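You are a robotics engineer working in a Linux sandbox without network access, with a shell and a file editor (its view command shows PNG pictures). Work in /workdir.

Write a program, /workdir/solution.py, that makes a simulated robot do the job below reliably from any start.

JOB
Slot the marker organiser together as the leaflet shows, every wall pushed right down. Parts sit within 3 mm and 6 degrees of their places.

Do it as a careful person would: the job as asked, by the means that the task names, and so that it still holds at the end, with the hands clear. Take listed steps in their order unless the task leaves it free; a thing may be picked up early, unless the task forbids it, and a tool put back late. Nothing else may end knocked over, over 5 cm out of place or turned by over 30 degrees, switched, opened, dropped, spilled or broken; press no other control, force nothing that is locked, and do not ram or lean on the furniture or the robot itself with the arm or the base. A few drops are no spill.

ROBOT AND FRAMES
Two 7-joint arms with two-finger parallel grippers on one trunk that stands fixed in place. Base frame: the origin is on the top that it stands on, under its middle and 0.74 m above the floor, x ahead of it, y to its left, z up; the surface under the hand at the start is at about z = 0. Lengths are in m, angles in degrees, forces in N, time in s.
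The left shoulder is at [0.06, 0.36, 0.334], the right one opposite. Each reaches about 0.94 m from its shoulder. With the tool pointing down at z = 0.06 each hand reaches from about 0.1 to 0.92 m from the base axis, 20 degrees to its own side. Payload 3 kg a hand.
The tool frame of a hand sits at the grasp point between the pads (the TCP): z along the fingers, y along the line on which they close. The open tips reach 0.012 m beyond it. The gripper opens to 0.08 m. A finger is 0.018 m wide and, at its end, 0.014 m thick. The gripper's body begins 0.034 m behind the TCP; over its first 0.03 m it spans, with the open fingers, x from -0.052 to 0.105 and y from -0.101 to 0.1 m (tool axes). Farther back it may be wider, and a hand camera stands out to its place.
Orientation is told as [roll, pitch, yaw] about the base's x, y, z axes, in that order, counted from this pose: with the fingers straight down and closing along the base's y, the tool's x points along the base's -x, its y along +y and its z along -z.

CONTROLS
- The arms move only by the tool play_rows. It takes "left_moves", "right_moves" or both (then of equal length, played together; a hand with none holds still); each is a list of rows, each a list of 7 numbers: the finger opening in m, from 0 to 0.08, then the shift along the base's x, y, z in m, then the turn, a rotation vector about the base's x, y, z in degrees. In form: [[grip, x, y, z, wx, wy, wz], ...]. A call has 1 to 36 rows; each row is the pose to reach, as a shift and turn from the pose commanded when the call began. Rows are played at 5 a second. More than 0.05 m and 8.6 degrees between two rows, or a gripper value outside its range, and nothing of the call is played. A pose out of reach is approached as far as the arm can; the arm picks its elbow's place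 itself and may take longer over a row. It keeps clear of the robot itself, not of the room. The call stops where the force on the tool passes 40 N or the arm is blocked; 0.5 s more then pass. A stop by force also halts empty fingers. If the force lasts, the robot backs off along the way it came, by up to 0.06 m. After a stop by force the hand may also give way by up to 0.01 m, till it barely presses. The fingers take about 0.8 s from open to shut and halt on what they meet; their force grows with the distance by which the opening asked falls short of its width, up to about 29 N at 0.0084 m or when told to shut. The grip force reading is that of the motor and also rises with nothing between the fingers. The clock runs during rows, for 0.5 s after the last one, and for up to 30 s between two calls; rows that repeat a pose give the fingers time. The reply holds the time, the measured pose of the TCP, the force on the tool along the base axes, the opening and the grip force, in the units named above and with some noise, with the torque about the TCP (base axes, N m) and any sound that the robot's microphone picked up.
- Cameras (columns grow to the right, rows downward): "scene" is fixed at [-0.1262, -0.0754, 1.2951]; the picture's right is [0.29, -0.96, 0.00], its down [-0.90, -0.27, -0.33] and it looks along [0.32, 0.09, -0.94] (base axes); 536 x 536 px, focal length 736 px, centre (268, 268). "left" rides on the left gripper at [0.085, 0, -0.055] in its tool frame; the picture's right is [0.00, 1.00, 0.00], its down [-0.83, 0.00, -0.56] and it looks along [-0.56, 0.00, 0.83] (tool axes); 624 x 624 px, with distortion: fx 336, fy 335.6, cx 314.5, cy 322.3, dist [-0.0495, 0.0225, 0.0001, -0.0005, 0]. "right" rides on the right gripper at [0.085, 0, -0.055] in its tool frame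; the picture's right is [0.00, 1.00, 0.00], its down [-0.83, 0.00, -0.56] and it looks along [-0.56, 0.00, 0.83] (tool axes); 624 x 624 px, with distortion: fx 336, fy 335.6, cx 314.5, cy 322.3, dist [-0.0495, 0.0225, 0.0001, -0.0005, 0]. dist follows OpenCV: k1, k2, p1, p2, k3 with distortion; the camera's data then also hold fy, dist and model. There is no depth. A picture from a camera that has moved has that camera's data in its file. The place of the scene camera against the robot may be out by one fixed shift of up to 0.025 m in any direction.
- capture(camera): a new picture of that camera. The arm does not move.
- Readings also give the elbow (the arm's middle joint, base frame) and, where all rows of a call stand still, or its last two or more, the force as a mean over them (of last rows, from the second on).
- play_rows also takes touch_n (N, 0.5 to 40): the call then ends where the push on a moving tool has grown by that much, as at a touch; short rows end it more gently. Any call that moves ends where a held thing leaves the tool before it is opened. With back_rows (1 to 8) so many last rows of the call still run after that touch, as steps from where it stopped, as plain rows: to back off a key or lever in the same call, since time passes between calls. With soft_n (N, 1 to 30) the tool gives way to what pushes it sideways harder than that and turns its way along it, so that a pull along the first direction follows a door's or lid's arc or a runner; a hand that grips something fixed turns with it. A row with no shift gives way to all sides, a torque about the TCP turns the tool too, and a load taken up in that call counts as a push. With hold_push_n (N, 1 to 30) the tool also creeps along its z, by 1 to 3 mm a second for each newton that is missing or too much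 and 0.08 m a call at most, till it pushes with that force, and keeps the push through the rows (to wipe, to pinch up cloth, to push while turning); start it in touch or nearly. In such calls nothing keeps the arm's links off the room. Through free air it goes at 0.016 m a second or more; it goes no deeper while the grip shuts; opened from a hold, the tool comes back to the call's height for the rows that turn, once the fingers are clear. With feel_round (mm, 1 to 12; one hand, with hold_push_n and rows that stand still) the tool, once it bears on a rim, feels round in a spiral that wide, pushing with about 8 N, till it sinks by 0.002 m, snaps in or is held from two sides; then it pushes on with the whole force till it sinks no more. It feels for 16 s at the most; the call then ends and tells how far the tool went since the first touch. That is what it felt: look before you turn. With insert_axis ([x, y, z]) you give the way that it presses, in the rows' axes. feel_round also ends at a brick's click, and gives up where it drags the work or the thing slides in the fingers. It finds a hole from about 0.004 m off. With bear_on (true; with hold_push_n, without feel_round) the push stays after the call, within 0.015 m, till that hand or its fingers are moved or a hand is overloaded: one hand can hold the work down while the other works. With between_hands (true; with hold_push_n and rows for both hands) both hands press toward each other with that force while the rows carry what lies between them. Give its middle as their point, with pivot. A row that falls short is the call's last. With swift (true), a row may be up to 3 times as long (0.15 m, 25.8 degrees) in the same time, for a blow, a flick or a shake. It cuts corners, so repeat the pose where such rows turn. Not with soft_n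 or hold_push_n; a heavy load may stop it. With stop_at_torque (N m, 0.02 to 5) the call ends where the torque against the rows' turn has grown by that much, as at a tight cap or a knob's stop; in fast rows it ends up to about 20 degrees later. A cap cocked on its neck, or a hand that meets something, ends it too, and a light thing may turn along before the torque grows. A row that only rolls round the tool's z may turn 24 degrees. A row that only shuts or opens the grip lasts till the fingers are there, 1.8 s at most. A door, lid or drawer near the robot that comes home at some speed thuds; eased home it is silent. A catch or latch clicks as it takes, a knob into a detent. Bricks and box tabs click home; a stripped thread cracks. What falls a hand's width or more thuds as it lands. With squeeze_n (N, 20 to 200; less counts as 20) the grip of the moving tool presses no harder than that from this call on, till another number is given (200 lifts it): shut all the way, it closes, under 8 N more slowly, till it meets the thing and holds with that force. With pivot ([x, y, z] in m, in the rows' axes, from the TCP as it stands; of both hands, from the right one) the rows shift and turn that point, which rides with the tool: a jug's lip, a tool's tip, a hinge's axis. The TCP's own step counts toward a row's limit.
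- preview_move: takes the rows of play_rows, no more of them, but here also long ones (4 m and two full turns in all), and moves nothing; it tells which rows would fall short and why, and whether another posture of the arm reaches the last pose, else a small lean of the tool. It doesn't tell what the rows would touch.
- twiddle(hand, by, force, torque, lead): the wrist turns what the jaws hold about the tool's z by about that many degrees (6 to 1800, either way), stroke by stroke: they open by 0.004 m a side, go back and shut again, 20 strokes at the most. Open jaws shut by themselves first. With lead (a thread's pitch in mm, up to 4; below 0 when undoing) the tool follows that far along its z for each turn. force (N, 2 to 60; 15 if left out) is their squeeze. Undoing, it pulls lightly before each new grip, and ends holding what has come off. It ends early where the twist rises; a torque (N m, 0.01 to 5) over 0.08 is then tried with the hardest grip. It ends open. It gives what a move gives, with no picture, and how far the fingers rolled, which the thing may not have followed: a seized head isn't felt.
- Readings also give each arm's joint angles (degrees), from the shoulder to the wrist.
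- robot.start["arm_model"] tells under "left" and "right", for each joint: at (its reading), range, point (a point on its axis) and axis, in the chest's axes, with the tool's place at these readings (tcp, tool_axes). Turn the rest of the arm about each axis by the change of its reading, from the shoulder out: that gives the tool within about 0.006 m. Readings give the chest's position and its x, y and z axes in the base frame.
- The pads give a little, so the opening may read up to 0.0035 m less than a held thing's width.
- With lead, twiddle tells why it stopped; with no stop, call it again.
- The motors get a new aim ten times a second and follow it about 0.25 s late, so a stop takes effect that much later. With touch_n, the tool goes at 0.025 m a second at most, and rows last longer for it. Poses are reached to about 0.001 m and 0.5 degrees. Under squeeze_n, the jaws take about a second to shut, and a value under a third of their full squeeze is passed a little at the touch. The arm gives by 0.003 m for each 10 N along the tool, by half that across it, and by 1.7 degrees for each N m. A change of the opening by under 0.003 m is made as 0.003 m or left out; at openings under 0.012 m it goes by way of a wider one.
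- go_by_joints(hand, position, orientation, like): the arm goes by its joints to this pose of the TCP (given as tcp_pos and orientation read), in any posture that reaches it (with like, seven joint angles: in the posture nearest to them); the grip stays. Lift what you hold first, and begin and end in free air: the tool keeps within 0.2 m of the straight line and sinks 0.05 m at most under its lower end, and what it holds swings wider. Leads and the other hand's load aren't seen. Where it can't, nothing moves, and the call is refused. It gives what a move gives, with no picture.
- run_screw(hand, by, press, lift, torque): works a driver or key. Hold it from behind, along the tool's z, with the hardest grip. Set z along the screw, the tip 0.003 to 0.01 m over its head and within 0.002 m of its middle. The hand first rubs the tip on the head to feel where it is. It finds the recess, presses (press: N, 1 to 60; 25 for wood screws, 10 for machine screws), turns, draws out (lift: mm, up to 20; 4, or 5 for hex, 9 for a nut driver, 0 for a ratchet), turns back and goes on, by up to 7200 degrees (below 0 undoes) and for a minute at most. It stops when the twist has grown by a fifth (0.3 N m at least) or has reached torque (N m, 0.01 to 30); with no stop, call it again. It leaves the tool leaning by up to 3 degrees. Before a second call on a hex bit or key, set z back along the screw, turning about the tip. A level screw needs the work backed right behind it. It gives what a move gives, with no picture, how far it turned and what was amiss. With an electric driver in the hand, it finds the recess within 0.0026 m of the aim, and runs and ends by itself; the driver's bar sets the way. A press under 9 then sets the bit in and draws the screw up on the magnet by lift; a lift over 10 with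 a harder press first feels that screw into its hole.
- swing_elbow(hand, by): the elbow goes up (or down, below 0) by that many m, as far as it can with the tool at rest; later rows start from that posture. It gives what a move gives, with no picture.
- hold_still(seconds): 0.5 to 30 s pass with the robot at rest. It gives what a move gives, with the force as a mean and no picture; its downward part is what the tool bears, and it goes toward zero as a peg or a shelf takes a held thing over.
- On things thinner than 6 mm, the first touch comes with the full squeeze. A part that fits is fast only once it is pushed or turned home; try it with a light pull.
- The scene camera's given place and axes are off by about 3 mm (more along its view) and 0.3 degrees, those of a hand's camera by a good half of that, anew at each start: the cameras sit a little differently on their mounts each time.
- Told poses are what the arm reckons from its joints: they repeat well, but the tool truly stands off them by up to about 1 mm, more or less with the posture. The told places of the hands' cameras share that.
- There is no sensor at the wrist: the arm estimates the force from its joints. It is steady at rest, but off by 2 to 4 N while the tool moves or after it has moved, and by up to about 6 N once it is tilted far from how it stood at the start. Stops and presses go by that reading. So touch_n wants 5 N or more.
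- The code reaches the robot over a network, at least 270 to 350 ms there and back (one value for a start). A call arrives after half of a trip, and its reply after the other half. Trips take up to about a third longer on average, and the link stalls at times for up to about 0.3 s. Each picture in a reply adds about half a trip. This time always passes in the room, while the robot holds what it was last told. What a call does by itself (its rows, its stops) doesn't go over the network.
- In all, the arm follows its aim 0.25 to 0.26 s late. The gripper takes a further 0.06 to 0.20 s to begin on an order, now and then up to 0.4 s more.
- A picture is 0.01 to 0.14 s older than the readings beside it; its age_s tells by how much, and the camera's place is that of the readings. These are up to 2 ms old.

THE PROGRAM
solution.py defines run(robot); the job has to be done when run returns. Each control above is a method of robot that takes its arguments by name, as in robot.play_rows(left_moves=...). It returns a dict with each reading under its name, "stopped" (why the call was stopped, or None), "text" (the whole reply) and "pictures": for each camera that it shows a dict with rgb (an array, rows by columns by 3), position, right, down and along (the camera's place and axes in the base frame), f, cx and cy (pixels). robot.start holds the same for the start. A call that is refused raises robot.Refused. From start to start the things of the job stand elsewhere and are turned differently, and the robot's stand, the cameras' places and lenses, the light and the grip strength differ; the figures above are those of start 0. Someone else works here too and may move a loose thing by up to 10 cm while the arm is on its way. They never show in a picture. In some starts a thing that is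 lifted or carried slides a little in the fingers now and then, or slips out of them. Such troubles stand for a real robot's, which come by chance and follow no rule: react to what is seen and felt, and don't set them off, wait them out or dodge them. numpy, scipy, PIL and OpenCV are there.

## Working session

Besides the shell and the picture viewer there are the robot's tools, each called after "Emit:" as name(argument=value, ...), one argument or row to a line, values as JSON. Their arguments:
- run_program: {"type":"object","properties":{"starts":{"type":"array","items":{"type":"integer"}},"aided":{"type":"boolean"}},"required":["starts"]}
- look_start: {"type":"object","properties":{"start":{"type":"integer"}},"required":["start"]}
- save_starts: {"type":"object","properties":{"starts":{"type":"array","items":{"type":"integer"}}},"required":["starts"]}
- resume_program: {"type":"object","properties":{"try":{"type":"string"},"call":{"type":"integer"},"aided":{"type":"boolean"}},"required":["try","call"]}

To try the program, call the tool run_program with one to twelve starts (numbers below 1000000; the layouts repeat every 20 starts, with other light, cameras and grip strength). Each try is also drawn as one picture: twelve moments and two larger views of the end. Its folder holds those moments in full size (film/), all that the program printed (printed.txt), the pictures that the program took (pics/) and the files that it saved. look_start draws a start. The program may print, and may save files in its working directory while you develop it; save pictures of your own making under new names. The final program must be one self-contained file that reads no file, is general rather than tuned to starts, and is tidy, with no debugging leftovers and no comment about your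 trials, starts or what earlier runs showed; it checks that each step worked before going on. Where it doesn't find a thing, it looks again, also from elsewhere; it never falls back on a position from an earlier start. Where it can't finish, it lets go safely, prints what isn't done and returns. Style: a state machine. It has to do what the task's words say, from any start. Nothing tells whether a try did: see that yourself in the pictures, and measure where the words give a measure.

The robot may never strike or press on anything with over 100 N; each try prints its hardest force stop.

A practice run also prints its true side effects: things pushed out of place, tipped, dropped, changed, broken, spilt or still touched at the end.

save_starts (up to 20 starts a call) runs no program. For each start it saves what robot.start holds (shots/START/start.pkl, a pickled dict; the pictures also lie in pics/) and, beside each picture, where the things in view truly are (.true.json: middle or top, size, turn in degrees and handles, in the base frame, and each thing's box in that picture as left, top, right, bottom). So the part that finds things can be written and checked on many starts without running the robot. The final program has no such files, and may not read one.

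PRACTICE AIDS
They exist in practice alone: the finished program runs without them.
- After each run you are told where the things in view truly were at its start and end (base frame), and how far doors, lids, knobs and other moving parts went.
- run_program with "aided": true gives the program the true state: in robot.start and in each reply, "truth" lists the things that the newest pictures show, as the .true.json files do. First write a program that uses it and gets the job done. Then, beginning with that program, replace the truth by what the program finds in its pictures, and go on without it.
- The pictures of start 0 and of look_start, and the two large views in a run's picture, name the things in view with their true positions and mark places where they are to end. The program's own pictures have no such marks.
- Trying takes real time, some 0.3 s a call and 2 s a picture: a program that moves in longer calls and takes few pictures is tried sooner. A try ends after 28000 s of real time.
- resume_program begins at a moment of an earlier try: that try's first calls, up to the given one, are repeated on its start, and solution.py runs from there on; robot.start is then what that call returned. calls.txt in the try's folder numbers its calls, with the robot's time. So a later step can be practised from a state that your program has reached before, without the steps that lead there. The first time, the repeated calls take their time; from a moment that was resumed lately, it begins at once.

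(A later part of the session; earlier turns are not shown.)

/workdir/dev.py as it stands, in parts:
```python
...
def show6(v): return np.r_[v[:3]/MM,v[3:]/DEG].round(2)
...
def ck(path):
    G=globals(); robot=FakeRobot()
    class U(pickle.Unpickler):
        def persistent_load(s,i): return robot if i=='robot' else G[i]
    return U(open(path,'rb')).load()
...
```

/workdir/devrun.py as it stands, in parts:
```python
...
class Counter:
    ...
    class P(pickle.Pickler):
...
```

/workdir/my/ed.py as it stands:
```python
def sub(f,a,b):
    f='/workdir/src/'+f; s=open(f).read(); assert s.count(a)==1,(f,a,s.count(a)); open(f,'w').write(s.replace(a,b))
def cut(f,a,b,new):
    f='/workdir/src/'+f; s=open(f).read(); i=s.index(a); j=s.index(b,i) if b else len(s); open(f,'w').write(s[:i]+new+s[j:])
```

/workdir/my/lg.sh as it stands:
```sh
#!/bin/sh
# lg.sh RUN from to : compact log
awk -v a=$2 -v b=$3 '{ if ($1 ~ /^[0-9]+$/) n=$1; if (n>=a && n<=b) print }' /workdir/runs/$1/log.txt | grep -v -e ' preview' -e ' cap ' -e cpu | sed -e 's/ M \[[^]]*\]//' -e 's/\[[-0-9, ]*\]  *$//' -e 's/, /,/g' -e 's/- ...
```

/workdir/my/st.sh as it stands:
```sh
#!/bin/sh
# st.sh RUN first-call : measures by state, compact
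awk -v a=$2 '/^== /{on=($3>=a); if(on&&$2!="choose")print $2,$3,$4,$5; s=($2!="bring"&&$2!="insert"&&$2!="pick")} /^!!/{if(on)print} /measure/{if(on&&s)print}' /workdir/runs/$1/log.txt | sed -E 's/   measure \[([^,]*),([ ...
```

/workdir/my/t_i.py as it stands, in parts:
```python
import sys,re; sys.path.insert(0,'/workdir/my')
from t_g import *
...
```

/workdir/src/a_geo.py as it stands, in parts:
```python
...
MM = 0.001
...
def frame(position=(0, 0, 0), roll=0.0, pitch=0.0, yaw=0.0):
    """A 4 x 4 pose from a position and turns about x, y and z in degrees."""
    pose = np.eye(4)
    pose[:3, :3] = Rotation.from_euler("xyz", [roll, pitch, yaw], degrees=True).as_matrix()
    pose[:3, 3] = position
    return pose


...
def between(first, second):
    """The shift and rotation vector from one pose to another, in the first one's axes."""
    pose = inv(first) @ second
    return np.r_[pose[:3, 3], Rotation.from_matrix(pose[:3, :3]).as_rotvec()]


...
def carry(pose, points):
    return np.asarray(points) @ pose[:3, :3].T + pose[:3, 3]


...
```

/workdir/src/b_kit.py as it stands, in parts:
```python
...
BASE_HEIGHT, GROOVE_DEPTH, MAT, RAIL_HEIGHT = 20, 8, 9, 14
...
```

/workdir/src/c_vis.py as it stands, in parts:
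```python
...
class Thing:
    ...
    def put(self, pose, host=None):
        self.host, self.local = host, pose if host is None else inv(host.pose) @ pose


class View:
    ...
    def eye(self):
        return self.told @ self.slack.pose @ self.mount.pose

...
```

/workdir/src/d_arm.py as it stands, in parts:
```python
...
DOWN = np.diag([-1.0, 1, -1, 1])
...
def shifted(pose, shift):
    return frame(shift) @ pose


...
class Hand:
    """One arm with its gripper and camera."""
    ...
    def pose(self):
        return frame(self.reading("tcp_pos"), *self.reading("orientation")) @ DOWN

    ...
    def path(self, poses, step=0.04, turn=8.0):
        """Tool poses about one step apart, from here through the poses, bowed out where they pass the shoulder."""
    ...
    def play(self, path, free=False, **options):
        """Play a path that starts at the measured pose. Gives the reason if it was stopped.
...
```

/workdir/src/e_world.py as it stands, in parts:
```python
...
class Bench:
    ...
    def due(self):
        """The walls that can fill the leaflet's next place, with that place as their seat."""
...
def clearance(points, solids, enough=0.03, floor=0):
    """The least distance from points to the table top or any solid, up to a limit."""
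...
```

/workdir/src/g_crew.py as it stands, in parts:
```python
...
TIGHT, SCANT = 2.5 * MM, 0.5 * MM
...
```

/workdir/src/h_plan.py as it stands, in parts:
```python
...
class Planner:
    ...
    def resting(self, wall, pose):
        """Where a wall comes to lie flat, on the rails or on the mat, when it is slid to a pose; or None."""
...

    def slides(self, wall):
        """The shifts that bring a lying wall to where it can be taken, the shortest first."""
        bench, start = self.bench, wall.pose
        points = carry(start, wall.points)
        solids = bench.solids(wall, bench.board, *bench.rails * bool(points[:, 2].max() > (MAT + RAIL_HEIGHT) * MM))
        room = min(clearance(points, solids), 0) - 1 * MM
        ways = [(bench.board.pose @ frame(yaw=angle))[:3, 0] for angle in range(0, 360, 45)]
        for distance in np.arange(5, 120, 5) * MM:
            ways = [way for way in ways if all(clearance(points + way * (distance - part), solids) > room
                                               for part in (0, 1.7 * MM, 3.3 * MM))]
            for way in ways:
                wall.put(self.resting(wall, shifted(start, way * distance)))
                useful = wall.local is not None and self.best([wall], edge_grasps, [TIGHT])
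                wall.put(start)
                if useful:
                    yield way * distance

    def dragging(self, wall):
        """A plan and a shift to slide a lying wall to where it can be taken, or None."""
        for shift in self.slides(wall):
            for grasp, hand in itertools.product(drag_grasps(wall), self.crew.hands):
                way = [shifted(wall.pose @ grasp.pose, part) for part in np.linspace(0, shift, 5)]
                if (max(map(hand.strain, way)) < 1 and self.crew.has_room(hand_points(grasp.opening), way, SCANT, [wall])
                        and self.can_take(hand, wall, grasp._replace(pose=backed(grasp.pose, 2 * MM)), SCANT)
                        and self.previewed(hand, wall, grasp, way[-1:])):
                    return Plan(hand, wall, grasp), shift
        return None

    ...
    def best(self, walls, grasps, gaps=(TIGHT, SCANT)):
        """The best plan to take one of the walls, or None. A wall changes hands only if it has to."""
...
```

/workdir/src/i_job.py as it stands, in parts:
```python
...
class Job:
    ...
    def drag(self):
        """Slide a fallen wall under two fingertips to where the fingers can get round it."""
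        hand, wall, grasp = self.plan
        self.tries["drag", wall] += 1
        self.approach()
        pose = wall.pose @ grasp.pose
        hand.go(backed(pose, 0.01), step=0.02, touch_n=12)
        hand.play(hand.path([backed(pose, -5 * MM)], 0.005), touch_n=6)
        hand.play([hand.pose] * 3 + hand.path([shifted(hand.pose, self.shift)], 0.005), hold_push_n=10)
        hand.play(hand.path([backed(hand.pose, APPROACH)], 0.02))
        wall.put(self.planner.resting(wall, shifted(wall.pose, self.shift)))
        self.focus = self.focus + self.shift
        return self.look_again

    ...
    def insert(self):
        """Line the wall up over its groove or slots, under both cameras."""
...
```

```bash
cd /workdir; cat my/t_p.py; cat devrun.py; cat mk.sh; ls runs/040_start23 | grep ck_ | tail -30; nproc
```

```text
import sys; sys.path.insert(0,'/workdir')
from dev import *
D='runs/'+sys.argv[1]; job=ck(f'{D}/{sys.argv[2]}'); B=job.bench; P=job.planner
Hand.reaches=lambda s,*a:True
for w in B.walls: print(w.name,getattr(w.host,'name',w.host),show6(between(np.eye(4),w.pose)),carry(w.pose,(w.shape.low+w.shape.high)/2).round(3)*1000,'up',w.pose[2,:3].round(2))
for r in B.rails: print('rail',carry(r.pose,[r.shape.low,r.shape.high]).round(3).tolist())
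print('board',carry(B.board.pose,[B.board.shape.low,B.board.shape.high]).round(3).tolist())
walls=[w for w in B.due() if w.local is not None and w.pose[2,2]<0.98]
for w in walls:
  for nm,G in (('top',top_grasps),('rim',rim_grasps),('edge',edge_grasps)):
    o=P.options([w],G); ok=[x for x in o if P.can_take(*x[:3],SCANT)]
    print(nm,len(o),len(ok),[(x[0].side,show6(between(np.eye(4),x[1].pose@x[2].pose@DOWN)).tolist(),round(x[2].cost,1)) for x in ok[:2]])
t=time.time(); p=P.best(walls,lambda wall: top_grasps(wall) + rim_grasps(wall) + edge_grasps(wall)); print(p and (p.hand.side,p.grasp.opening,p.grasp.cost,show6(between(np.eye(4),p.wall.pose@p.grasp.pose@DOWN))),time.time()-t)


# ---- development only
import pickle,io,os,sys,time,traceback
RESUME=STOP=None; DROP=0
Wall.last_seen=None
def s6(v): return str(np.r_[v[:3]/MM,v[3:]/DEG].round(1).tolist()).replace(' ','')
def log(*a):
    with open('log.txt','a') as o: print(*a,file=o)
class Counter:
    def __init__(s,robot,n=0): s.robot,s.n,s.start,s.truth=robot,n,robot.start,None
    def __getattr__(s,name):
        f=getattr(s.robot,name)
        if not callable(f) or name=='Refused': return f
        def call(**k):
            s.n+=1; r=f(**k)
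            if r.get('truth'): s.truth=r['truth']
            side=[x[:-6] for x in k if x.endswith('_moves')]
            if name=='capture':
                pic=dict(r['pictures'][k['camera']]); pic['png']=cv2.imencode('.png',pic.pop('rgb'))[1]
                pickle.dump({'pic':pic,'truth':r.get('truth'),'side':k['camera'],'reply':{a:b for a,b in s.last.items() if a not in('pictures','arm_model')}},open(f'p{s.n:03d}.pkl','wb')); log(s.n,'cap',k['camera'])
            elif name=='preview_move': log(s.n,'preview',side,r['text'][:260])
            else:
                s.last=r; h=side[0] if side else k.get('hand','left')
                log(s.n,h[0],name if not side else len(k[h+'_moves']),f"t={r.get('clock')}",r[h+'_tcp_pos'],r[h+'_orientation'],'F',r[h+'_force'],'M',r[h+'_moment'],'w',r[h+'_gripper_width'],np.round(r[h+'_joint angles']).astype(int).tolist(),r.get('stopped') or '',r.get('sound',''))
            return r
        return call
def checkpoint(robot,name,obj):
    G=globals()
    class P(pickle.Pickler):
        def persistent_id(s,o):
            if o is robot: return 'robot'
            if isinstance(o,type) and G.get(o.__name__) is o and o.__name__!='Rotation': return o.__name__
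        def reducer_override(s,o):
            if isinstance(o,Prism) and o.field is not None: return Prism,((o.outline/MM).tolist(),o.low[1]/MM,o.high[1]/MM)
            return NotImplemented
    with open(f'ck_{robot.n:03d}_{name}.ck','wb') as f: P(f).dump(obj)
def restore(robot,path):
    G=globals()
    class U(pickle.Unpickler):
        def persistent_load(s,i): return robot if i=='robot' else G[i]
    return U(open(path,'rb')).load()
_measure=measure
_look=Hand.look
def look(s):
    v=_look(s); v.n=s.rig.robot.n; return v
Hand.look=look
def measure(bench,views,held=None,doubtful=()):
    checkpoint(JOB.crew.robot,'m',(JOB,[v.n for v in views],held))
    try: _measure(bench,views,held,doubtful)
    finally:
        log('   measure',s6(between(np.eye(4),bench.base.pose)),' '.join(w.name[:1]+s6(between(w.seat,w.local)) for w in bench.built[1:]),'sup',round(support(bench.built+[bench.label],views,bench.things)[0],2),*(('held',s6(between(bench.base.pose@held.seat,held.pose)),round(support([held],views,bench.things)[0],2)) if held else ()))
_bring=Job.bring
def bring(s):
    hand,wall,_=s.plan
    if DROP and not getattr(wall,'dropped',False):
        wall.dropped=True
        rng=np.random.default_rng([int(abs(x)*1e6) for x in wall.pose[:3,3]])
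        if rng.random()<DROP:
            goal=s.tool_at(0.115); path=hand.path([*s.crew.overpass(hand,goal),goal],0.02); k=int(rng.choice([1,2,2,3,3,4,5,6,8]))
            rows=hand.rows(hand.pose,path[:k+3])
            for r in rows[hand.side+'_moves'][k:]: r[0]=0.009
            s.crew.readings=s.crew.robot.play_rows(**rows); hand.set_grip(0); raise Trouble(f'DROP{k}')
    return _bring(s)
Job.bring=bring
def run(robot):
    global JOB
    if RESUME:
        n,name=os.path.basename(RESUME)[3:-3].split('_',1); robot=Counter(robot,int(n)); job=restore(robot,RESUME); job.crew.readings=robot.start; state=getattr(job,name)
    else: robot=Counter(robot); job=Job(robot); state=job.survey
    robot.last=robot.start; trail=''; JOB=job
    while state:
        name=state.__name__; checkpoint(robot,name,job); t0=time.process_time()
        p=job.plan
        if STOP and STOP(name,robot.n,trail): break
        log('==',name,robot.n,*((p.hand.side,p.wall.name,s6(between(np.eye(4),p.grasp.pose@DOWN))) if name=='pick' else ()))
        if name=='pick': trail+=f' {p.hand.side[0].upper()}{p.wall.name[0]}'+('*' if p.wall.host else '')
        elif name=='press': trail+=f' press-{p.hand.side[0].upper()}{p.wall.name[0]}'
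        elif name not in('choose','bring','insert','survey','thread','seat','straighten','enter','steady','lap','let_go'): trail+=' '+name
        try: state=state()
        except (Trouble,robot.Refused) as t:
            trail+=f' [{robot.n} {name}: {str(t)[:70]}]'; log('!!',t); state=job.recover
        except Exception: print(traceback.format_exc()[-900:]); break
        log('   cpu',round(time.process_time()-t0,1))
    print(trail)
#!/bin/sh
# mk.sh [checkpoint] [stop condition in name,n,trail]
cd /workdir; cat src/*.py devrun.py > solution.py
[ -n "$1" ] && echo "RESUME='/workdir/$1'" >> solution.py
[ -n "$2" ] && echo "STOP=lambda name,n,trail: $2" >> solution.py
python3 -m pyflakes solution.py 2>/dev/null | head; python3 -c "import ast;ast.parse(open('solution.py').read())"
ck_811_choose.ck
ck_811_m.ck
ck_816_pick.ck
ck_821_m.ck
ck_824_lap.ck
ck_848_let_go.ck
ck_854_choose.ck
ck_854_m.ck
ck_859_press.ck
ck_867_m.ck
ck_877_choose.ck
ck_877_m.ck
ck_883_pick.ck
ck_887_recover.ck
ck_888_look_again.ck
ck_919_choose.ck
ck_920_pick.ck
ck_927_bring.ck
ck_931_insert.ck
ck_931_m.ck
ck_937_m.ck
ck_940_enter.ck
ck_940_m.ck
ck_948_thread.ck
ck_963_lap.ck
ck_975_let_go.ck
ck_979_choose.ck
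ck_979_m.ck
ck_986_press.ck
ck_995_m.ck
2
```

```bash
cd /workdir; ls runs/040_start23 | grep 'ck_1[0-9][0-9][0-9]'; sh my/st.sh 040_start23 1000 200
```

```text
ck_1008_choose.ck
ck_1008_m.ck
ck_1015_drag.ck
ck_1019_look_again.ck
ck_1019_recover.ck
ck_1051_choose.ck
ck_1053_drag.ck
ck_1062_look_again.ck
ck_1094_choose.ck
ck_1096_drag.ck
ck_1104_look_again.ck
ck_1136_choose.ck
ck_1138_drag.ck
ck_1146_look_again.ck
ck_1178_choose.ck
drag 1015  
!! the cross wall is not where it was
recover 1019  
look_again 1019  
drag 1053  
look_again 1062  
drag 1096  
look_again 1104  
drag 1138  
look_again 1146  
```

```bash
cd /workdir; python3 my/t_p.py 040_start23 ck_1094_choose.ck; sh my/lg.sh 040_start23 1096 1104 200
```

```text
blue base [384.09 -53.81  21.73  -0.22  -0.08  91.43] [384. -54.  67.] up [-0. -0.  1.]
red base [344.1  -54.6   21.68   0.58   0.75  91.31] [345. -55.  60.] up [-0.    0.01  1.  ]
orange base [304.32 -55.53  21.64   0.44   0.53  91.34] [305. -55.  53.] up [-0.    0.01  1.  ]
yellow base [264.26 -56.55  21.72   0.21   0.42  91.22] [264. -56.  46.] up [-0.    0.01  1.  ]
cross wall None [ 293.8  -173.4    25.32   89.67   -1.43   -0.95] [ 293. -217.   26.] up [0.01 1.   0.01]
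cross wall base [323.85 -18.29  29.13   0.58  -0.27   1.64] [324. -19.  73.] up [0.   0.01 1.  ]
cross wall base [325.63 -91.36  29.29  -0.47  -0.31   1.04] [325. -91.  73.] up [ 0.01 -0.01  1.  ]
cross wall base [324.67 -54.69  28.88   0.12  -0.39   1.47] [324. -55.  72.] up [0.01 0.   1.  ]
cross wall base [323.41  16.95  28.99   0.26  -0.38   1.58] [323.  17.  73.] up [0.01 0.   1.  ]
rail [[0.438, 0.116, 0.009], [0.221, 0.128, 0.023]]
rail [[0.438, 0.216, 0.009], [0.221, 0.228, 0.023]]
rail [[0.269, -0.364, 0.01], [0.281, -0.174, 0.023]]
rail [[0.349, -0.364, 0.01], [0.361, -0.174, 0.023]]
board [[0.196, -0.37, -0.02], [0.508, 0.272, 0.009]]
top 0 0 []
rim 849 0 []
edge 152 0 []
None 7.982494115829468
== drag 1096
1097 l 12 [0.3671,0.0801,0.3328] [-0.6,10.5,-95.8] F [2.0,0.7,-1.5] w 0.0143 
1098 l 11 [0.2918,-0.2286,0.1073] [0.3,19.7,-91.3] F [1.6,-1.7,-0.7] w 0.0143 
1099 l swing_elbow [0.2922,-0.2283,0.1074] [0.1,19.8,-91.4] F [1.8,-1.9,-0.6] w 0.0143 
1101 l 3 [0.2936,-0.209,0.0517] [0.4,20.8,-91.3] F [2.5,-1.2,-0.7] w 0.0143 
1102 l 4 [0.2931,-0.2049,0.0419] [-0.1,20.9,-91.5] F [1.8,-1.0,-0.4] w 0.0143 [64,45,6,94,-14,62,-14] stopped in row 4 (left hand): the force on the tool changed by as much as was asked; the commanded
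1103 l 5 [0.292,-0.2069,0.0417] [0.1,20.8,-91.4] F [4.5,3.4,14.4] w 0.0143 
1104 l 4 [0.2884,-0.2306,0.1007] [-0.1,20.9,-91.5] F [1.6,1.2,-2.3] w 0.0143 
== look_again 1104
```

```bash
cd /workdir; cat src/e_world.py src/b_kit.py
```

```text
# ---------------------------------------------------------------- the bench and what stands on it

class Wall(Thing):
    """A wall of the kit. Its seat is where it belongs, in the base's frame."""

    def __init__(self, name, shape, paint, seat=None):
        super().__init__(name, None, shape, paint)
        self.seat, self.taken_from, self.last_seen = seat, None, None
        self.is_cross = paint == "birch"
        self.ways_round = [np.eye(4)] + [frame(yaw=180)] * (not self.is_cross)

    @property
    def is_in(self):
        """Whether it stands in the base, however high."""
        return isinstance(self.host, Thing)

    def height(self, x):
        """The height of the top edge at a place along the wall, slots aside."""
        if not self.is_cross:
            return self.shape.high[2]
        return np.interp(x, [-73 * MM, 71 * MM], [37.8 * MM, 87 * MM])

    @property
    def slope(self):
        return np.arctan2(self.height(0.01) - self.height(0), 0.01)

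    @property
    def entry(self):
        """How high over its seat the foot first meets the groove or a slot."""
        return (HEIGHTS["blue"] - GROOVE_DEPTH if self.is_cross else GROOVE_DEPTH) * MM

    @property
    def catch(self):
        """How high over its seat the foot may catch on the groove's edge or on the long walls."""
        return LAP if self.is_cross else GROOVE_DEPTH * MM

    def end_heights(self, base):
        """How far the two ends of the foot are over their places."""
        return carry(inv(base.pose @ self.seat) @ self.pose, [self.shape.low * X, self.shape.high * X])[:, 2]

    def lean(self, base):
        return between(base.pose @ self.seat, self.pose)[3]


class Bench:
    """What is known about the board, the base and the walls."""

    def __init__(self):
        self.base = Thing("base", None, base_plate(), "walnut")
        self.label = Thing("label", np.eye(4), label_sheet(), "white", self.base)
        floor = (BASE_HEIGHT - GROOVE_DEPTH) * MM
        self.long_walls = [Wall(name, long_wall(HEIGHTS[name]), name, frame((x * MM, 0, floor), yaw=90))
                           for name, x in GROOVES.items()]
        shape = cross_wall()
        self.cross_walls = [Wall("cross wall", shape, "birch") for _ in SLOTS]
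        self.board = self.leaflet = None
        self.rails = []

    @property
    def walls(self):
        return [wall for wall in self.long_walls + self.cross_walls if wall.local is not None]

    @property
    def built(self):
        return [self.base] + [wall for wall in self.walls if wall.is_in]

    @property
    def loose(self):
        return [wall for wall in self.walls if wall.host is None]

    @property
    def braced(self):
        """Until one cross wall is in, the long walls can tip in their grooves."""
        return any(wall.is_in for wall in self.cross_walls)

    @property
    def things(self):
        return ([] if self.base.local is None else [self.base]) + self.walls + self.rails

    def set_board(self, pose, depth, width):
        """The leaflet leans back behind the board; that whole strip is kept clear."""
        self.board = Thing("board", pose, Prism.box((-depth / 2, depth / 2), (-width / 2, width / 2), (-20, MAT)), "mat")
        self.leaflet = Thing("leaflet", pose @ frame((depth / 2 * MM, 0, 0)),
                             Prism([(15, 0), (240, 0), (240, 270), (200, 272), (158, 270)], -450, 450))

    def add_racks(self):
        """Two rails run square under each row of walls."""
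        self.rails = []
        for row, gauge in ((self.long_walls, 50), (self.cross_walls, 40)):
            poses = [wall.pose for wall in row if wall in self.loose]
            if poses:
                feet = carry(inv(poses[0]), [pose[:3, 3] for pose in poses]) / MM
                span = (feet[:, 1].min() - 15, feet[:, 1].max() + 15)
                self.rails += [Thing("rail", poses[0], Prism.box((x - 6, x + 6), span, (0, RAIL_HEIGHT)), "birch")
                               for x in np.median(feet[:, 0]) + np.array([-gauge, gauge])]

    def due(self):
        """The walls that can fill the leaflet's next place, with that place as their seat."""
        walls = [wall for wall in self.long_walls if not wall.is_in][:1]
        if not walls:
            walls = [wall for wall in self.cross_walls if not wall.is_in]
            taken = [round(wall.seat[1, 3] / MM) for wall in self.cross_walls if wall.is_in]
            for wall in walls:
                wall.seat = next(frame((0, y * MM, BASE_HEIGHT * MM)) for y in SLOTS if y not in taken)
        return walls

    def adopt(self, wall):
        """Count a wall as in the base if it stands in its own groove or slots, however high."""
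        for pose in [wall.pose @ way for way in wall.ways_round]:
            local = inv(self.base.pose) @ pose
            miss = np.abs(between(wall.seat, local))
            if (miss < np.r_[8 * MM, 4 * MM, wall.entry - 2 * MM, np.radians([14, 10, 4])]).all():
                wall.host, wall.local = self.base, local
        return wall.is_in

    def solids(self, *without):
        return [(thing.pose, thing.shape) for thing in self.things + [self.board, self.leaflet]
                if thing is not None and thing not in without]


def clearance(points, solids, enough=0.03, floor=0):
    """The least distance from points to the table top or any solid, up to a limit."""
    least = min(enough, points[:, 2].min() - floor)
    low, high = points.min(0), points.max(0)
    for pose, shape in solids:
        middle = carry(pose, (shape.low + shape.high) / 2)
        reach = np.abs(pose[:3, :3]) @ (shape.high - shape.low) / 2 + enough
        if (middle + reach > low).all() and (middle - reach < high).all():
            close = points[(np.abs(points - middle) < reach).all(1)]
            if len(close):
                least = min(least, shape.distance(carry(inv(pose), close)).min())
    return least


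# ---------------------------------------------------------------- the kit, in mm

GROOVES = {"blue": 60, "red": 20, "orange": -20, "yellow": -60}
HEIGHTS = {"blue": 91, "red": 77, "orange": 63, "yellow": 49}
SLOTS = (0, 36, -36, 72, -72)
BASE_HEIGHT, GROOVE_DEPTH, MAT, RAIL_HEIGHT = 20, 8, 9, 14
LAP = 21 * MM  # how far a cross wall's foot reaches down over the long walls


def slot(middle, edge, end):
    """The corners of a slot with a chamfered mouth, cut from one edge of an outline."""
    way = np.sign(end - edge)
    side = [(4.4, edge), (2.4, edge + 2 * way), (2.4, end)]
    return [(middle - way * x, z) for x, z in side] + [(middle + way * x, z) for x, z in side[::-1]]


def long_wall(height):
    top = [corner for x in sorted(SLOTS, reverse=True) for corner in slot(x, height, 29)]
    return Prism([(-84, 0.2), (84, 0.2), (85, 1), (85, height - 1.5), (83.5, height), *top,
                  (-83.5, height), (-85, height - 1.5), (-85, 1)], -2, 2)


def cross_wall():
    """Its tall end is at +x."""
    foot = [corner for x in sorted(GROOVES.values()) for corner in slot(x, 0.2, 21)]
    return Prism([(-73.5, 0.2), *foot, (73.5, 0.2), (75, 1.5), (75, 87), (71, 87),
                  (-73, 37.8), (-75, 35.7), (-75, 1.5)], -2, 2)


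def base_plate():
    """Its label is at -x, and its grooves run along y."""
    return Prism.box((-82, 82), (-96.2, 96.2), (0, BASE_HEIGHT - 0.4))


def label_sheet():
    return Prism.box((-79.6, -66.4), (-35.1, 35.1), (BASE_HEIGHT, BASE_HEIGHT + 0.3))


def finger_solids():
    """Boxes round the finger on the +y side of a shut hand, in its tool frame."""
    return [Prism.box((-9, 9), (0, 14), (-8, 12)), Prism.box((-10, 10), (3, 21), (-16, -8)),
            Prism.box((-11, 11), (7, 27), (-25, -16)), Prism.box((-12, 12), (8, 32), (-34, -25))]


def body_solids():
    """Boxes round a hand's body, connector, camera and wrist, in its tool frame."""
    return [Prism.box((-30, 30), (-101, 101), (-110, -34)), Prism.box((-53, -30), (-40, 40), (-80, -35)),
            Prism.box((30, 106), (-20, 20), (-90, -42)), Prism.box((-55, 55), (-55, 55), (-290, -105))]
```

```bash
cd /workdir; cat > my/e1.py <<'EOF'
import sys; sys.path.insert(0,'/workdir/my')
from ed import *
cut('h_plan.py','    def slides(self, wall):','    def dragging(self, wall):','''    def slides(self, wall):
        """The shifts that bring a lying wall to where it can be taken. First come the shortest that may fall short."""
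        bench, start = self.bench, wall.pose
        points = carry(start, wall.points)
        solids = bench.solids(wall, bench.board, *bench.rails * bool(points[:, 2].max() > (MAT + RAIL_HEIGHT) * MM))
        room = min(clearance(points, solids), 0) - 1 * MM

        def shift(angle, distance):
            return (bench.board.pose @ frame(yaw=angle))[:3, 0] * distance * MM

        @functools.cache
        def is_free(angle, distance):
            return distance < 2 or (is_free(angle, distance - 2)
                                    and clearance(points + shift(angle, distance), solids) > room)

        @functools.cache
        def is_useful(angle, distance):
            wall.put(self.resting(wall, shifted(start, shift(angle, distance))))
            useful = wall.local is not None and self.best([wall], edge_grasps, [TIGHT]) is not None
            wall.put(start)
            return useful

        for spare, distance, angle in itertools.product((16, 8, 0), range(16, 130, 8), range(0, 360, 45)):
            if is_free(angle, distance) and is_useful(angle, distance) and is_useful(angle, distance - spare):
                yield shift(angle, distance)

''')
sub('i_job.py','''        hand.play([hand.pose] * 3 + hand.path([shifted(hand.pose, self.shift)], 0.005), hold_push_n=10)
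''','''        end = shifted(hand.pose, self.shift)
        hand.play([hand.pose] * 3 + hand.path([end], 0.005) + [end] * 3, hold_push_n=10)
''')
EOF
python3 my/e1.py; cat > my/t_d.py <<'EOF'
import sys; sys.path.insert(0,'/workdir')
from dev import *
Hand.reaches=lambda s,*a:True
for a in sys.argv[1:]:
  job=ck('runs/'+a); B=job.bench; P=job.planner
  for w in [w for w in B.due() if w.local is not None and w.pose[2,2]<0.7]:
    t=time.time(); d=P.dragging(w); print(a,w.name,d and (d[0].hand.side,(d[1]*1000).round(),show6(between(np.eye(4),w.pose@d[0].grasp.pose@DOWN))),time.time()-t)
EOF
head -20 dev.py; ls runs/039_start41 | grep drag; python3 my/t_d.py 040_start23/ck_1094_choose.ck 040_start23/ck_1051_choose.ck 039_start41/$(ls runs/039_start41 | grep drag | head -1)
```

```text
import sys,glob,pickle,time
sys.path.insert(0,'/workdir')
for f in sorted(glob.glob('/workdir/src/*.py')): exec(compile(open(f).read(),f,'exec'))
from tools import load
def draw(view,outlines,out=None,scale=2,crop=None):
    im=cv2.resize(view.picture['rgb'][:,:,::-1],None,fx=scale,fy=scale,interpolation=cv2.INTER_CUBIC)
    for o in outlines:
        if not o.count or o.view is not view: continue
        f,m=o.match(np.zeros(o.count),1.5)
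        for p,n,ff,mm in zip(o.pixels,o.normal,f,m):
            q=(p+0.5)*scale-0.5
            cv2.circle(im,tuple(np.round(q*8).astype(int)),10,(0,255,0) if ff>0.25 else (0,0,255),-1,cv2.LINE_AA,3)
    im=np.rot90(im,2).copy()
    if out: cv2.imwrite(out,im)
    return im
np.set_printoptions(precision=2,suppress=True,linewidth=200)
def show6(v): return np.r_[v[:3]/MM,v[3:]/DEG].round(2)
def dview(d,mounts):
    side=d.get('side'); v=View(d['pic'],mounts[side],getattr(mounts[side],'tint',DAYLIGHT)); r=d['reply']
    v.screens=[x for s in ('left','right') for x in hand_solids(tool_pose_r(r,s),r[s+'_gripper_width'])]
ck_143_drag.ck
040_start23/ck_1094_choose.ck cross wall ('left', array([-17., -17.,   0.]), array([ 292.98, -204.5 ,   41.99,   15.96,   15.54,  -90.5 ])) 16.689309120178223
040_start23/ck_1051_choose.ck cross wall ('left', array([-40., -40.,   0.]), array([ 315.29, -182.3 ,   41.89,   15.53,   15.79,  -88.08])) 15.586976289749146
039_start41/ck_143_drag.ck red ('left', array([-62.,  62.,   0.]), array([410.93, 172.83,  36.85,   0.  ,  -0.  ,   0.03])) 50.18361520767212
```

```bash
cd /workdir; grep -n "def slides" -A 28 src/h_plan.py | head -40; ./mk.sh "" "trail.count('[')>=5 or n>1300"; tail -2 solution.py
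```

```text
95:    def slides(self, wall):
96-        """The shifts that bring a lying wall to where it can be taken. First come the shortest that may fall short."""
97-        bench, start = self.bench, wall.pose
98-        points = carry(start, wall.points)
99-        solids = bench.solids(wall, bench.board, *bench.rails * bool(points[:, 2].max() > (MAT + RAIL_HEIGHT) * MM))
100-        room = min(clearance(points, solids), 0) - 1 * MM
101-
102-        def shift(angle, distance):
103-            return (bench.board.pose @ frame(yaw=angle))[:3, 0] * distance * MM
104-
105-        @functools.cache
106-        def is_free(angle, distance):
107-            return distance < 2 or (is_free(angle, distance - 2)
108-                                    and clearance(points + shift(angle, distance), solids) > room)
109-
110-        @functools.cache
111-        def is_useful(angle, distance):
112-            wall.put(self.resting(wall, shifted(start, shift(angle, distance))))
113-            useful = wall.local is not None and self.best([wall], edge_grasps, [TIGHT]) is not None
114-            wall.put(start)
115-            return useful
116-
117-        for spare, distance, angle in itertools.product((16, 8, 0), range(16, 130, 8), range(0, 360, 45)):
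118-            if is_free(angle, distance) and is_useful(angle, distance) and is_useful(angle, distance - spare):
119-                yield shift(angle, distance)
120-
121-    def dragging(self, wall):
122-        """A plan and a shift to slide a lying wall to where it can be taken, or None."""
123-        for shift in self.slides(wall):
    print(trail)
STOP=lambda name,n,trail: trail.count('[')>=5 or n>1300
```

Emit:
run_program(
  starts=[10,14,16,19],
  aided=true,
)

```text
start 10: the program ran to its end; ended at 1320 s after 733 calls; force stops 0; side effects: none; picture: runs/041_start10/film.png
truly, at the start (base frame, m): yellow long wall middle [0.311, 0.272, 0.034], turned -90.0 degrees; orange long wall middle [0.187, 0.272, 0.041], turned -90.0 degrees; red long wall middle [0.373, 0.272, 0.048], turned -90.0 degrees; blue long wall middle [0.249, 0.272, 0.055], turned -90.0 degrees; sloping cross wall middle [0.265, -0.088, 0.052], turned 0.0 degrees; sloping cross wall middle [0.265, -0.128, 0.052], turned -180.0 degrees; sloping cross wall middle [0.265, -0.168, 0.052], turned 0.0 degrees; sloping cross wall middle [0.265, -0.208, 0.052], turned 0.0 degrees; sloping cross wall middle [0.265, -0.248, 0.052], turned -180.0 degrees; organiser leaflet middle [0.577, 0.033, 0.133], turned -90.0 degrees; organiser work board middle [0.305, 0.05, 0.012], turned -90.0 degrees; grooved organiser base middle [0.265, 0.05, 0.019], turned -90.0 degrees
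truly, at the end (base frame, m): yellow long wall middle [0.204, 0.051, 0.046], turned -91.0 degrees; orange long wall middle [0.244, 0.051, 0.053], turned -91.0 degrees; red long wall middle [0.284, 0.051, 0.06], turned -91.0 degrees; blue long wall middle [0.324, 0.05, 0.067], turned -91.0 degrees; sloping cross wall middle [0.265, 0.051, 0.074], turned 0.0 degrees; sloping cross wall middle [0.265, 0.123, 0.073], turned -1.0 degrees; sloping cross wall middle [0.265, 0.087, 0.073], turned -1.0 degrees; sloping cross wall middle [0.264, 0.015, 0.073], turned -1.0 degrees; sloping cross wall middle [0.264, -0.021, 0.072], turned -1.0 degrees
 Rb Rr [113 bring: stopped in row 5 (right hand): the held thing left the tool; the comma] recover look_again Rr Ro press-Ro Ry Rc Lc Lc Lb* press-Rc Lc Lc inspect finish

start 14: the program ran to its end; ended at 1935 s after 986 calls; force stops 0; side effects: none; picture: runs/041_start14/film.png
truly, at the start (base frame, m): yellow long wall middle [0.311, 0.272, 0.034], turned -90.0 degrees; orange long wall middle [0.187, 0.272, 0.041], turned -90.0 degrees; red long wall middle [0.373, 0.272, 0.048], turned -90.0 degrees; blue long wall middle [0.249, 0.272, 0.055], turned -90.0 degrees; sloping cross wall middle [0.265, -0.088, 0.052], turned 0.0 degrees; sloping cross wall middle [0.265, -0.128, 0.052], turned -180.0 degrees; sloping cross wall middle [0.265, -0.168, 0.052], turned 0.0 degrees; sloping cross wall middle [0.265, -0.208, 0.052], turned 0.0 degrees; sloping cross wall middle [0.265, -0.248, 0.052], turned -180.0 degrees; organiser leaflet middle [0.588, 0.034, 0.133], turned -90.0 degrees; organiser work board middle [0.305, 0.05, 0.012], turned -90.0 degrees
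truly, at the end (base frame, m): yellow long wall middle [0.214, 0.051, 0.046], turned -90.0 degrees; orange long wall middle [0.254, 0.051, 0.053], turned -90.0 degrees; red long wall middle [0.294, 0.051, 0.06], turned -90.0 degrees; blue long wall middle [0.333, 0.051, 0.067], turned -90.0 degrees; sloping cross wall middle [0.274, 0.051, 0.074], turned 0.0 degrees; sloping cross wall middle [0.274, 0.123, 0.073], turned 0.0 degrees; sloping cross wall middle [0.274, 0.087, 0.074], turned 0.0 degrees; sloping cross wall middle [0.274, 0.015, 0.073], turned 0.0 degrees; sloping cross wall middle [0.261, -0.205, 0.025], turned 179.0 degrees; grooved organiser base middle [0.275, 0.051, 0.019], turned -90.0 degrees; organiser work board middle [0.307, 0.05, 0.012], turned -90.0 degrees
 Rb Rr Ro press-Ro Ry [212 bring: stopped in row 7 (right hand): the held thing left the tool; the comma] recover look_again Ry hand_over [256 hand_over: stopped in row 10 (right hand): the held thing left the tool; the comm] recover look_again Ry hand_over press-Ry Rc press-Rc press-Rc press-Rc press-Rc [537 choose: there is no way to take the cross wall] recover look_again Lb* Rc* Lb* Lc Lb* press-Rc Lc [790 bring: stopped in row 8 (left hand): the held thing left the tool; the comman] recover look_again Rc press-Rc Lc Lc [986 bring: stopped in row 5 (left hand): the held thing left the tool; the comman]

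start 16: the program ran to its end; ended at 1101 s after 636 calls; force stops 0; side effects: none; picture: runs/041_start16/film.png
truly, at the start (base frame, m): yellow long wall middle [0.361, 0.222, 0.034], turned -90.0 degrees; orange long wall middle [0.237, 0.222, 0.041], turned -90.0 degrees; red long wall middle [0.423, 0.222, 0.048], turned -90.0 degrees; blue long wall middle [0.299, 0.222, 0.055], turned -90.0 degrees; sloping cross wall middle [0.315, -0.138, 0.052], turned 0.0 degrees; sloping cross wall middle [0.315, -0.178, 0.052], turned -180.0 degrees; sloping cross wall middle [0.315, -0.218, 0.052], turned 0.0 degrees; sloping cross wall middle [0.315, -0.258, 0.052], turned 0.0 degrees; sloping cross wall middle [0.315, -0.298, 0.052], turned -180.0 degrees; organiser leaflet middle [0.631, 0.009, 0.133], turned -92.0 degrees; organiser work board middle [0.355, 0.0, 0.012], turned -90.0 degrees; grooved organiser base middle [0.315, 0.0, 0.019], turned -90.0 degrees
truly, at the end (base frame, m): yellow long wall middle [0.255, 0.001, 0.045], turned -90.0 degrees; orange long wall middle [0.295, 0.001, 0.053], turned -90.0 degrees; red long wall middle [0.335, 0.001, 0.06], turned -90.0 degrees; blue long wall middle [0.375, 0.001, 0.067], turned -90.0 degrees; sloping cross wall middle [0.315, -0.071, 0.072], turned 0.0 degrees; sloping cross wall middle [0.315, -0.035, 0.072], turned 0.0 degrees; sloping cross wall middle [0.315, 0.001, 0.072], turned 0.0 degrees; sloping cross wall middle [0.314, 0.037, 0.073], turned 0.0 degrees; sloping cross wall middle [0.315, 0.073, 0.073], turned 0.0 degrees
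 Rb Lr Ro Ry Rc press-Rc Lb* Lc Lc Lc Lc inspect finish

start 19: the program ran to its end; ended at 1171 s after 637 calls; force stops 0; side effects: none; picture: runs/041_start19/film.png
truly, at the start (base frame, m): yellow long wall middle [0.311, 0.272, 0.034], turned -90.0 degrees; orange long wall middle [0.187, 0.272, 0.041], turned -90.0 degrees; red long wall middle [0.373, 0.272, 0.048], turned -90.0 degrees; blue long wall middle [0.249, 0.272, 0.055], turned -90.0 degrees; sloping cross wall middle [0.265, -0.088, 0.052], turned 0.0 degrees; sloping cross wall middle [0.265, -0.128, 0.052], turned -180.0 degrees; sloping cross wall middle [0.265, -0.168, 0.052], turned 0.0 degrees; sloping cross wall middle [0.265, -0.208, 0.052], turned 0.0 degrees; sloping cross wall middle [0.265, -0.248, 0.052], turned -180.0 degrees; organiser leaflet middle [0.585, 0.05, 0.133], turned -90.0 degrees; organiser work board middle [0.305, 0.05, 0.012], turned -90.0 degrees; grooved organiser base middle [0.265, 0.05, 0.019], turned -90.0 degrees
truly, at the end (base frame, m): yellow long wall middle [0.204, 0.05, 0.046], turned -90.0 degrees; orange long wall middle [0.244, 0.05, 0.053], turned -90.0 degrees; red long wall middle [0.284, 0.05, 0.06], turned -90.0 degrees; blue long wall middle [0.323, 0.05, 0.067], turned -90.0 degrees; sloping cross wall middle [0.264, 0.05, 0.073], turned 0.0 degrees; sloping cross wall middle [0.264, 0.122, 0.073], turned 0.0 degrees; sloping cross wall middle [0.264, 0.086, 0.074], turned 0.0 degrees; sloping cross wall middle [0.264, 0.014, 0.073], turned 0.0 degrees; sloping cross wall middle [0.264, -0.021, 0.073], turned 0.0 degrees
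 look_again Rb Rr Ro Ry Rc Lc Lc Lc press-Rc Lc inspect finish
```

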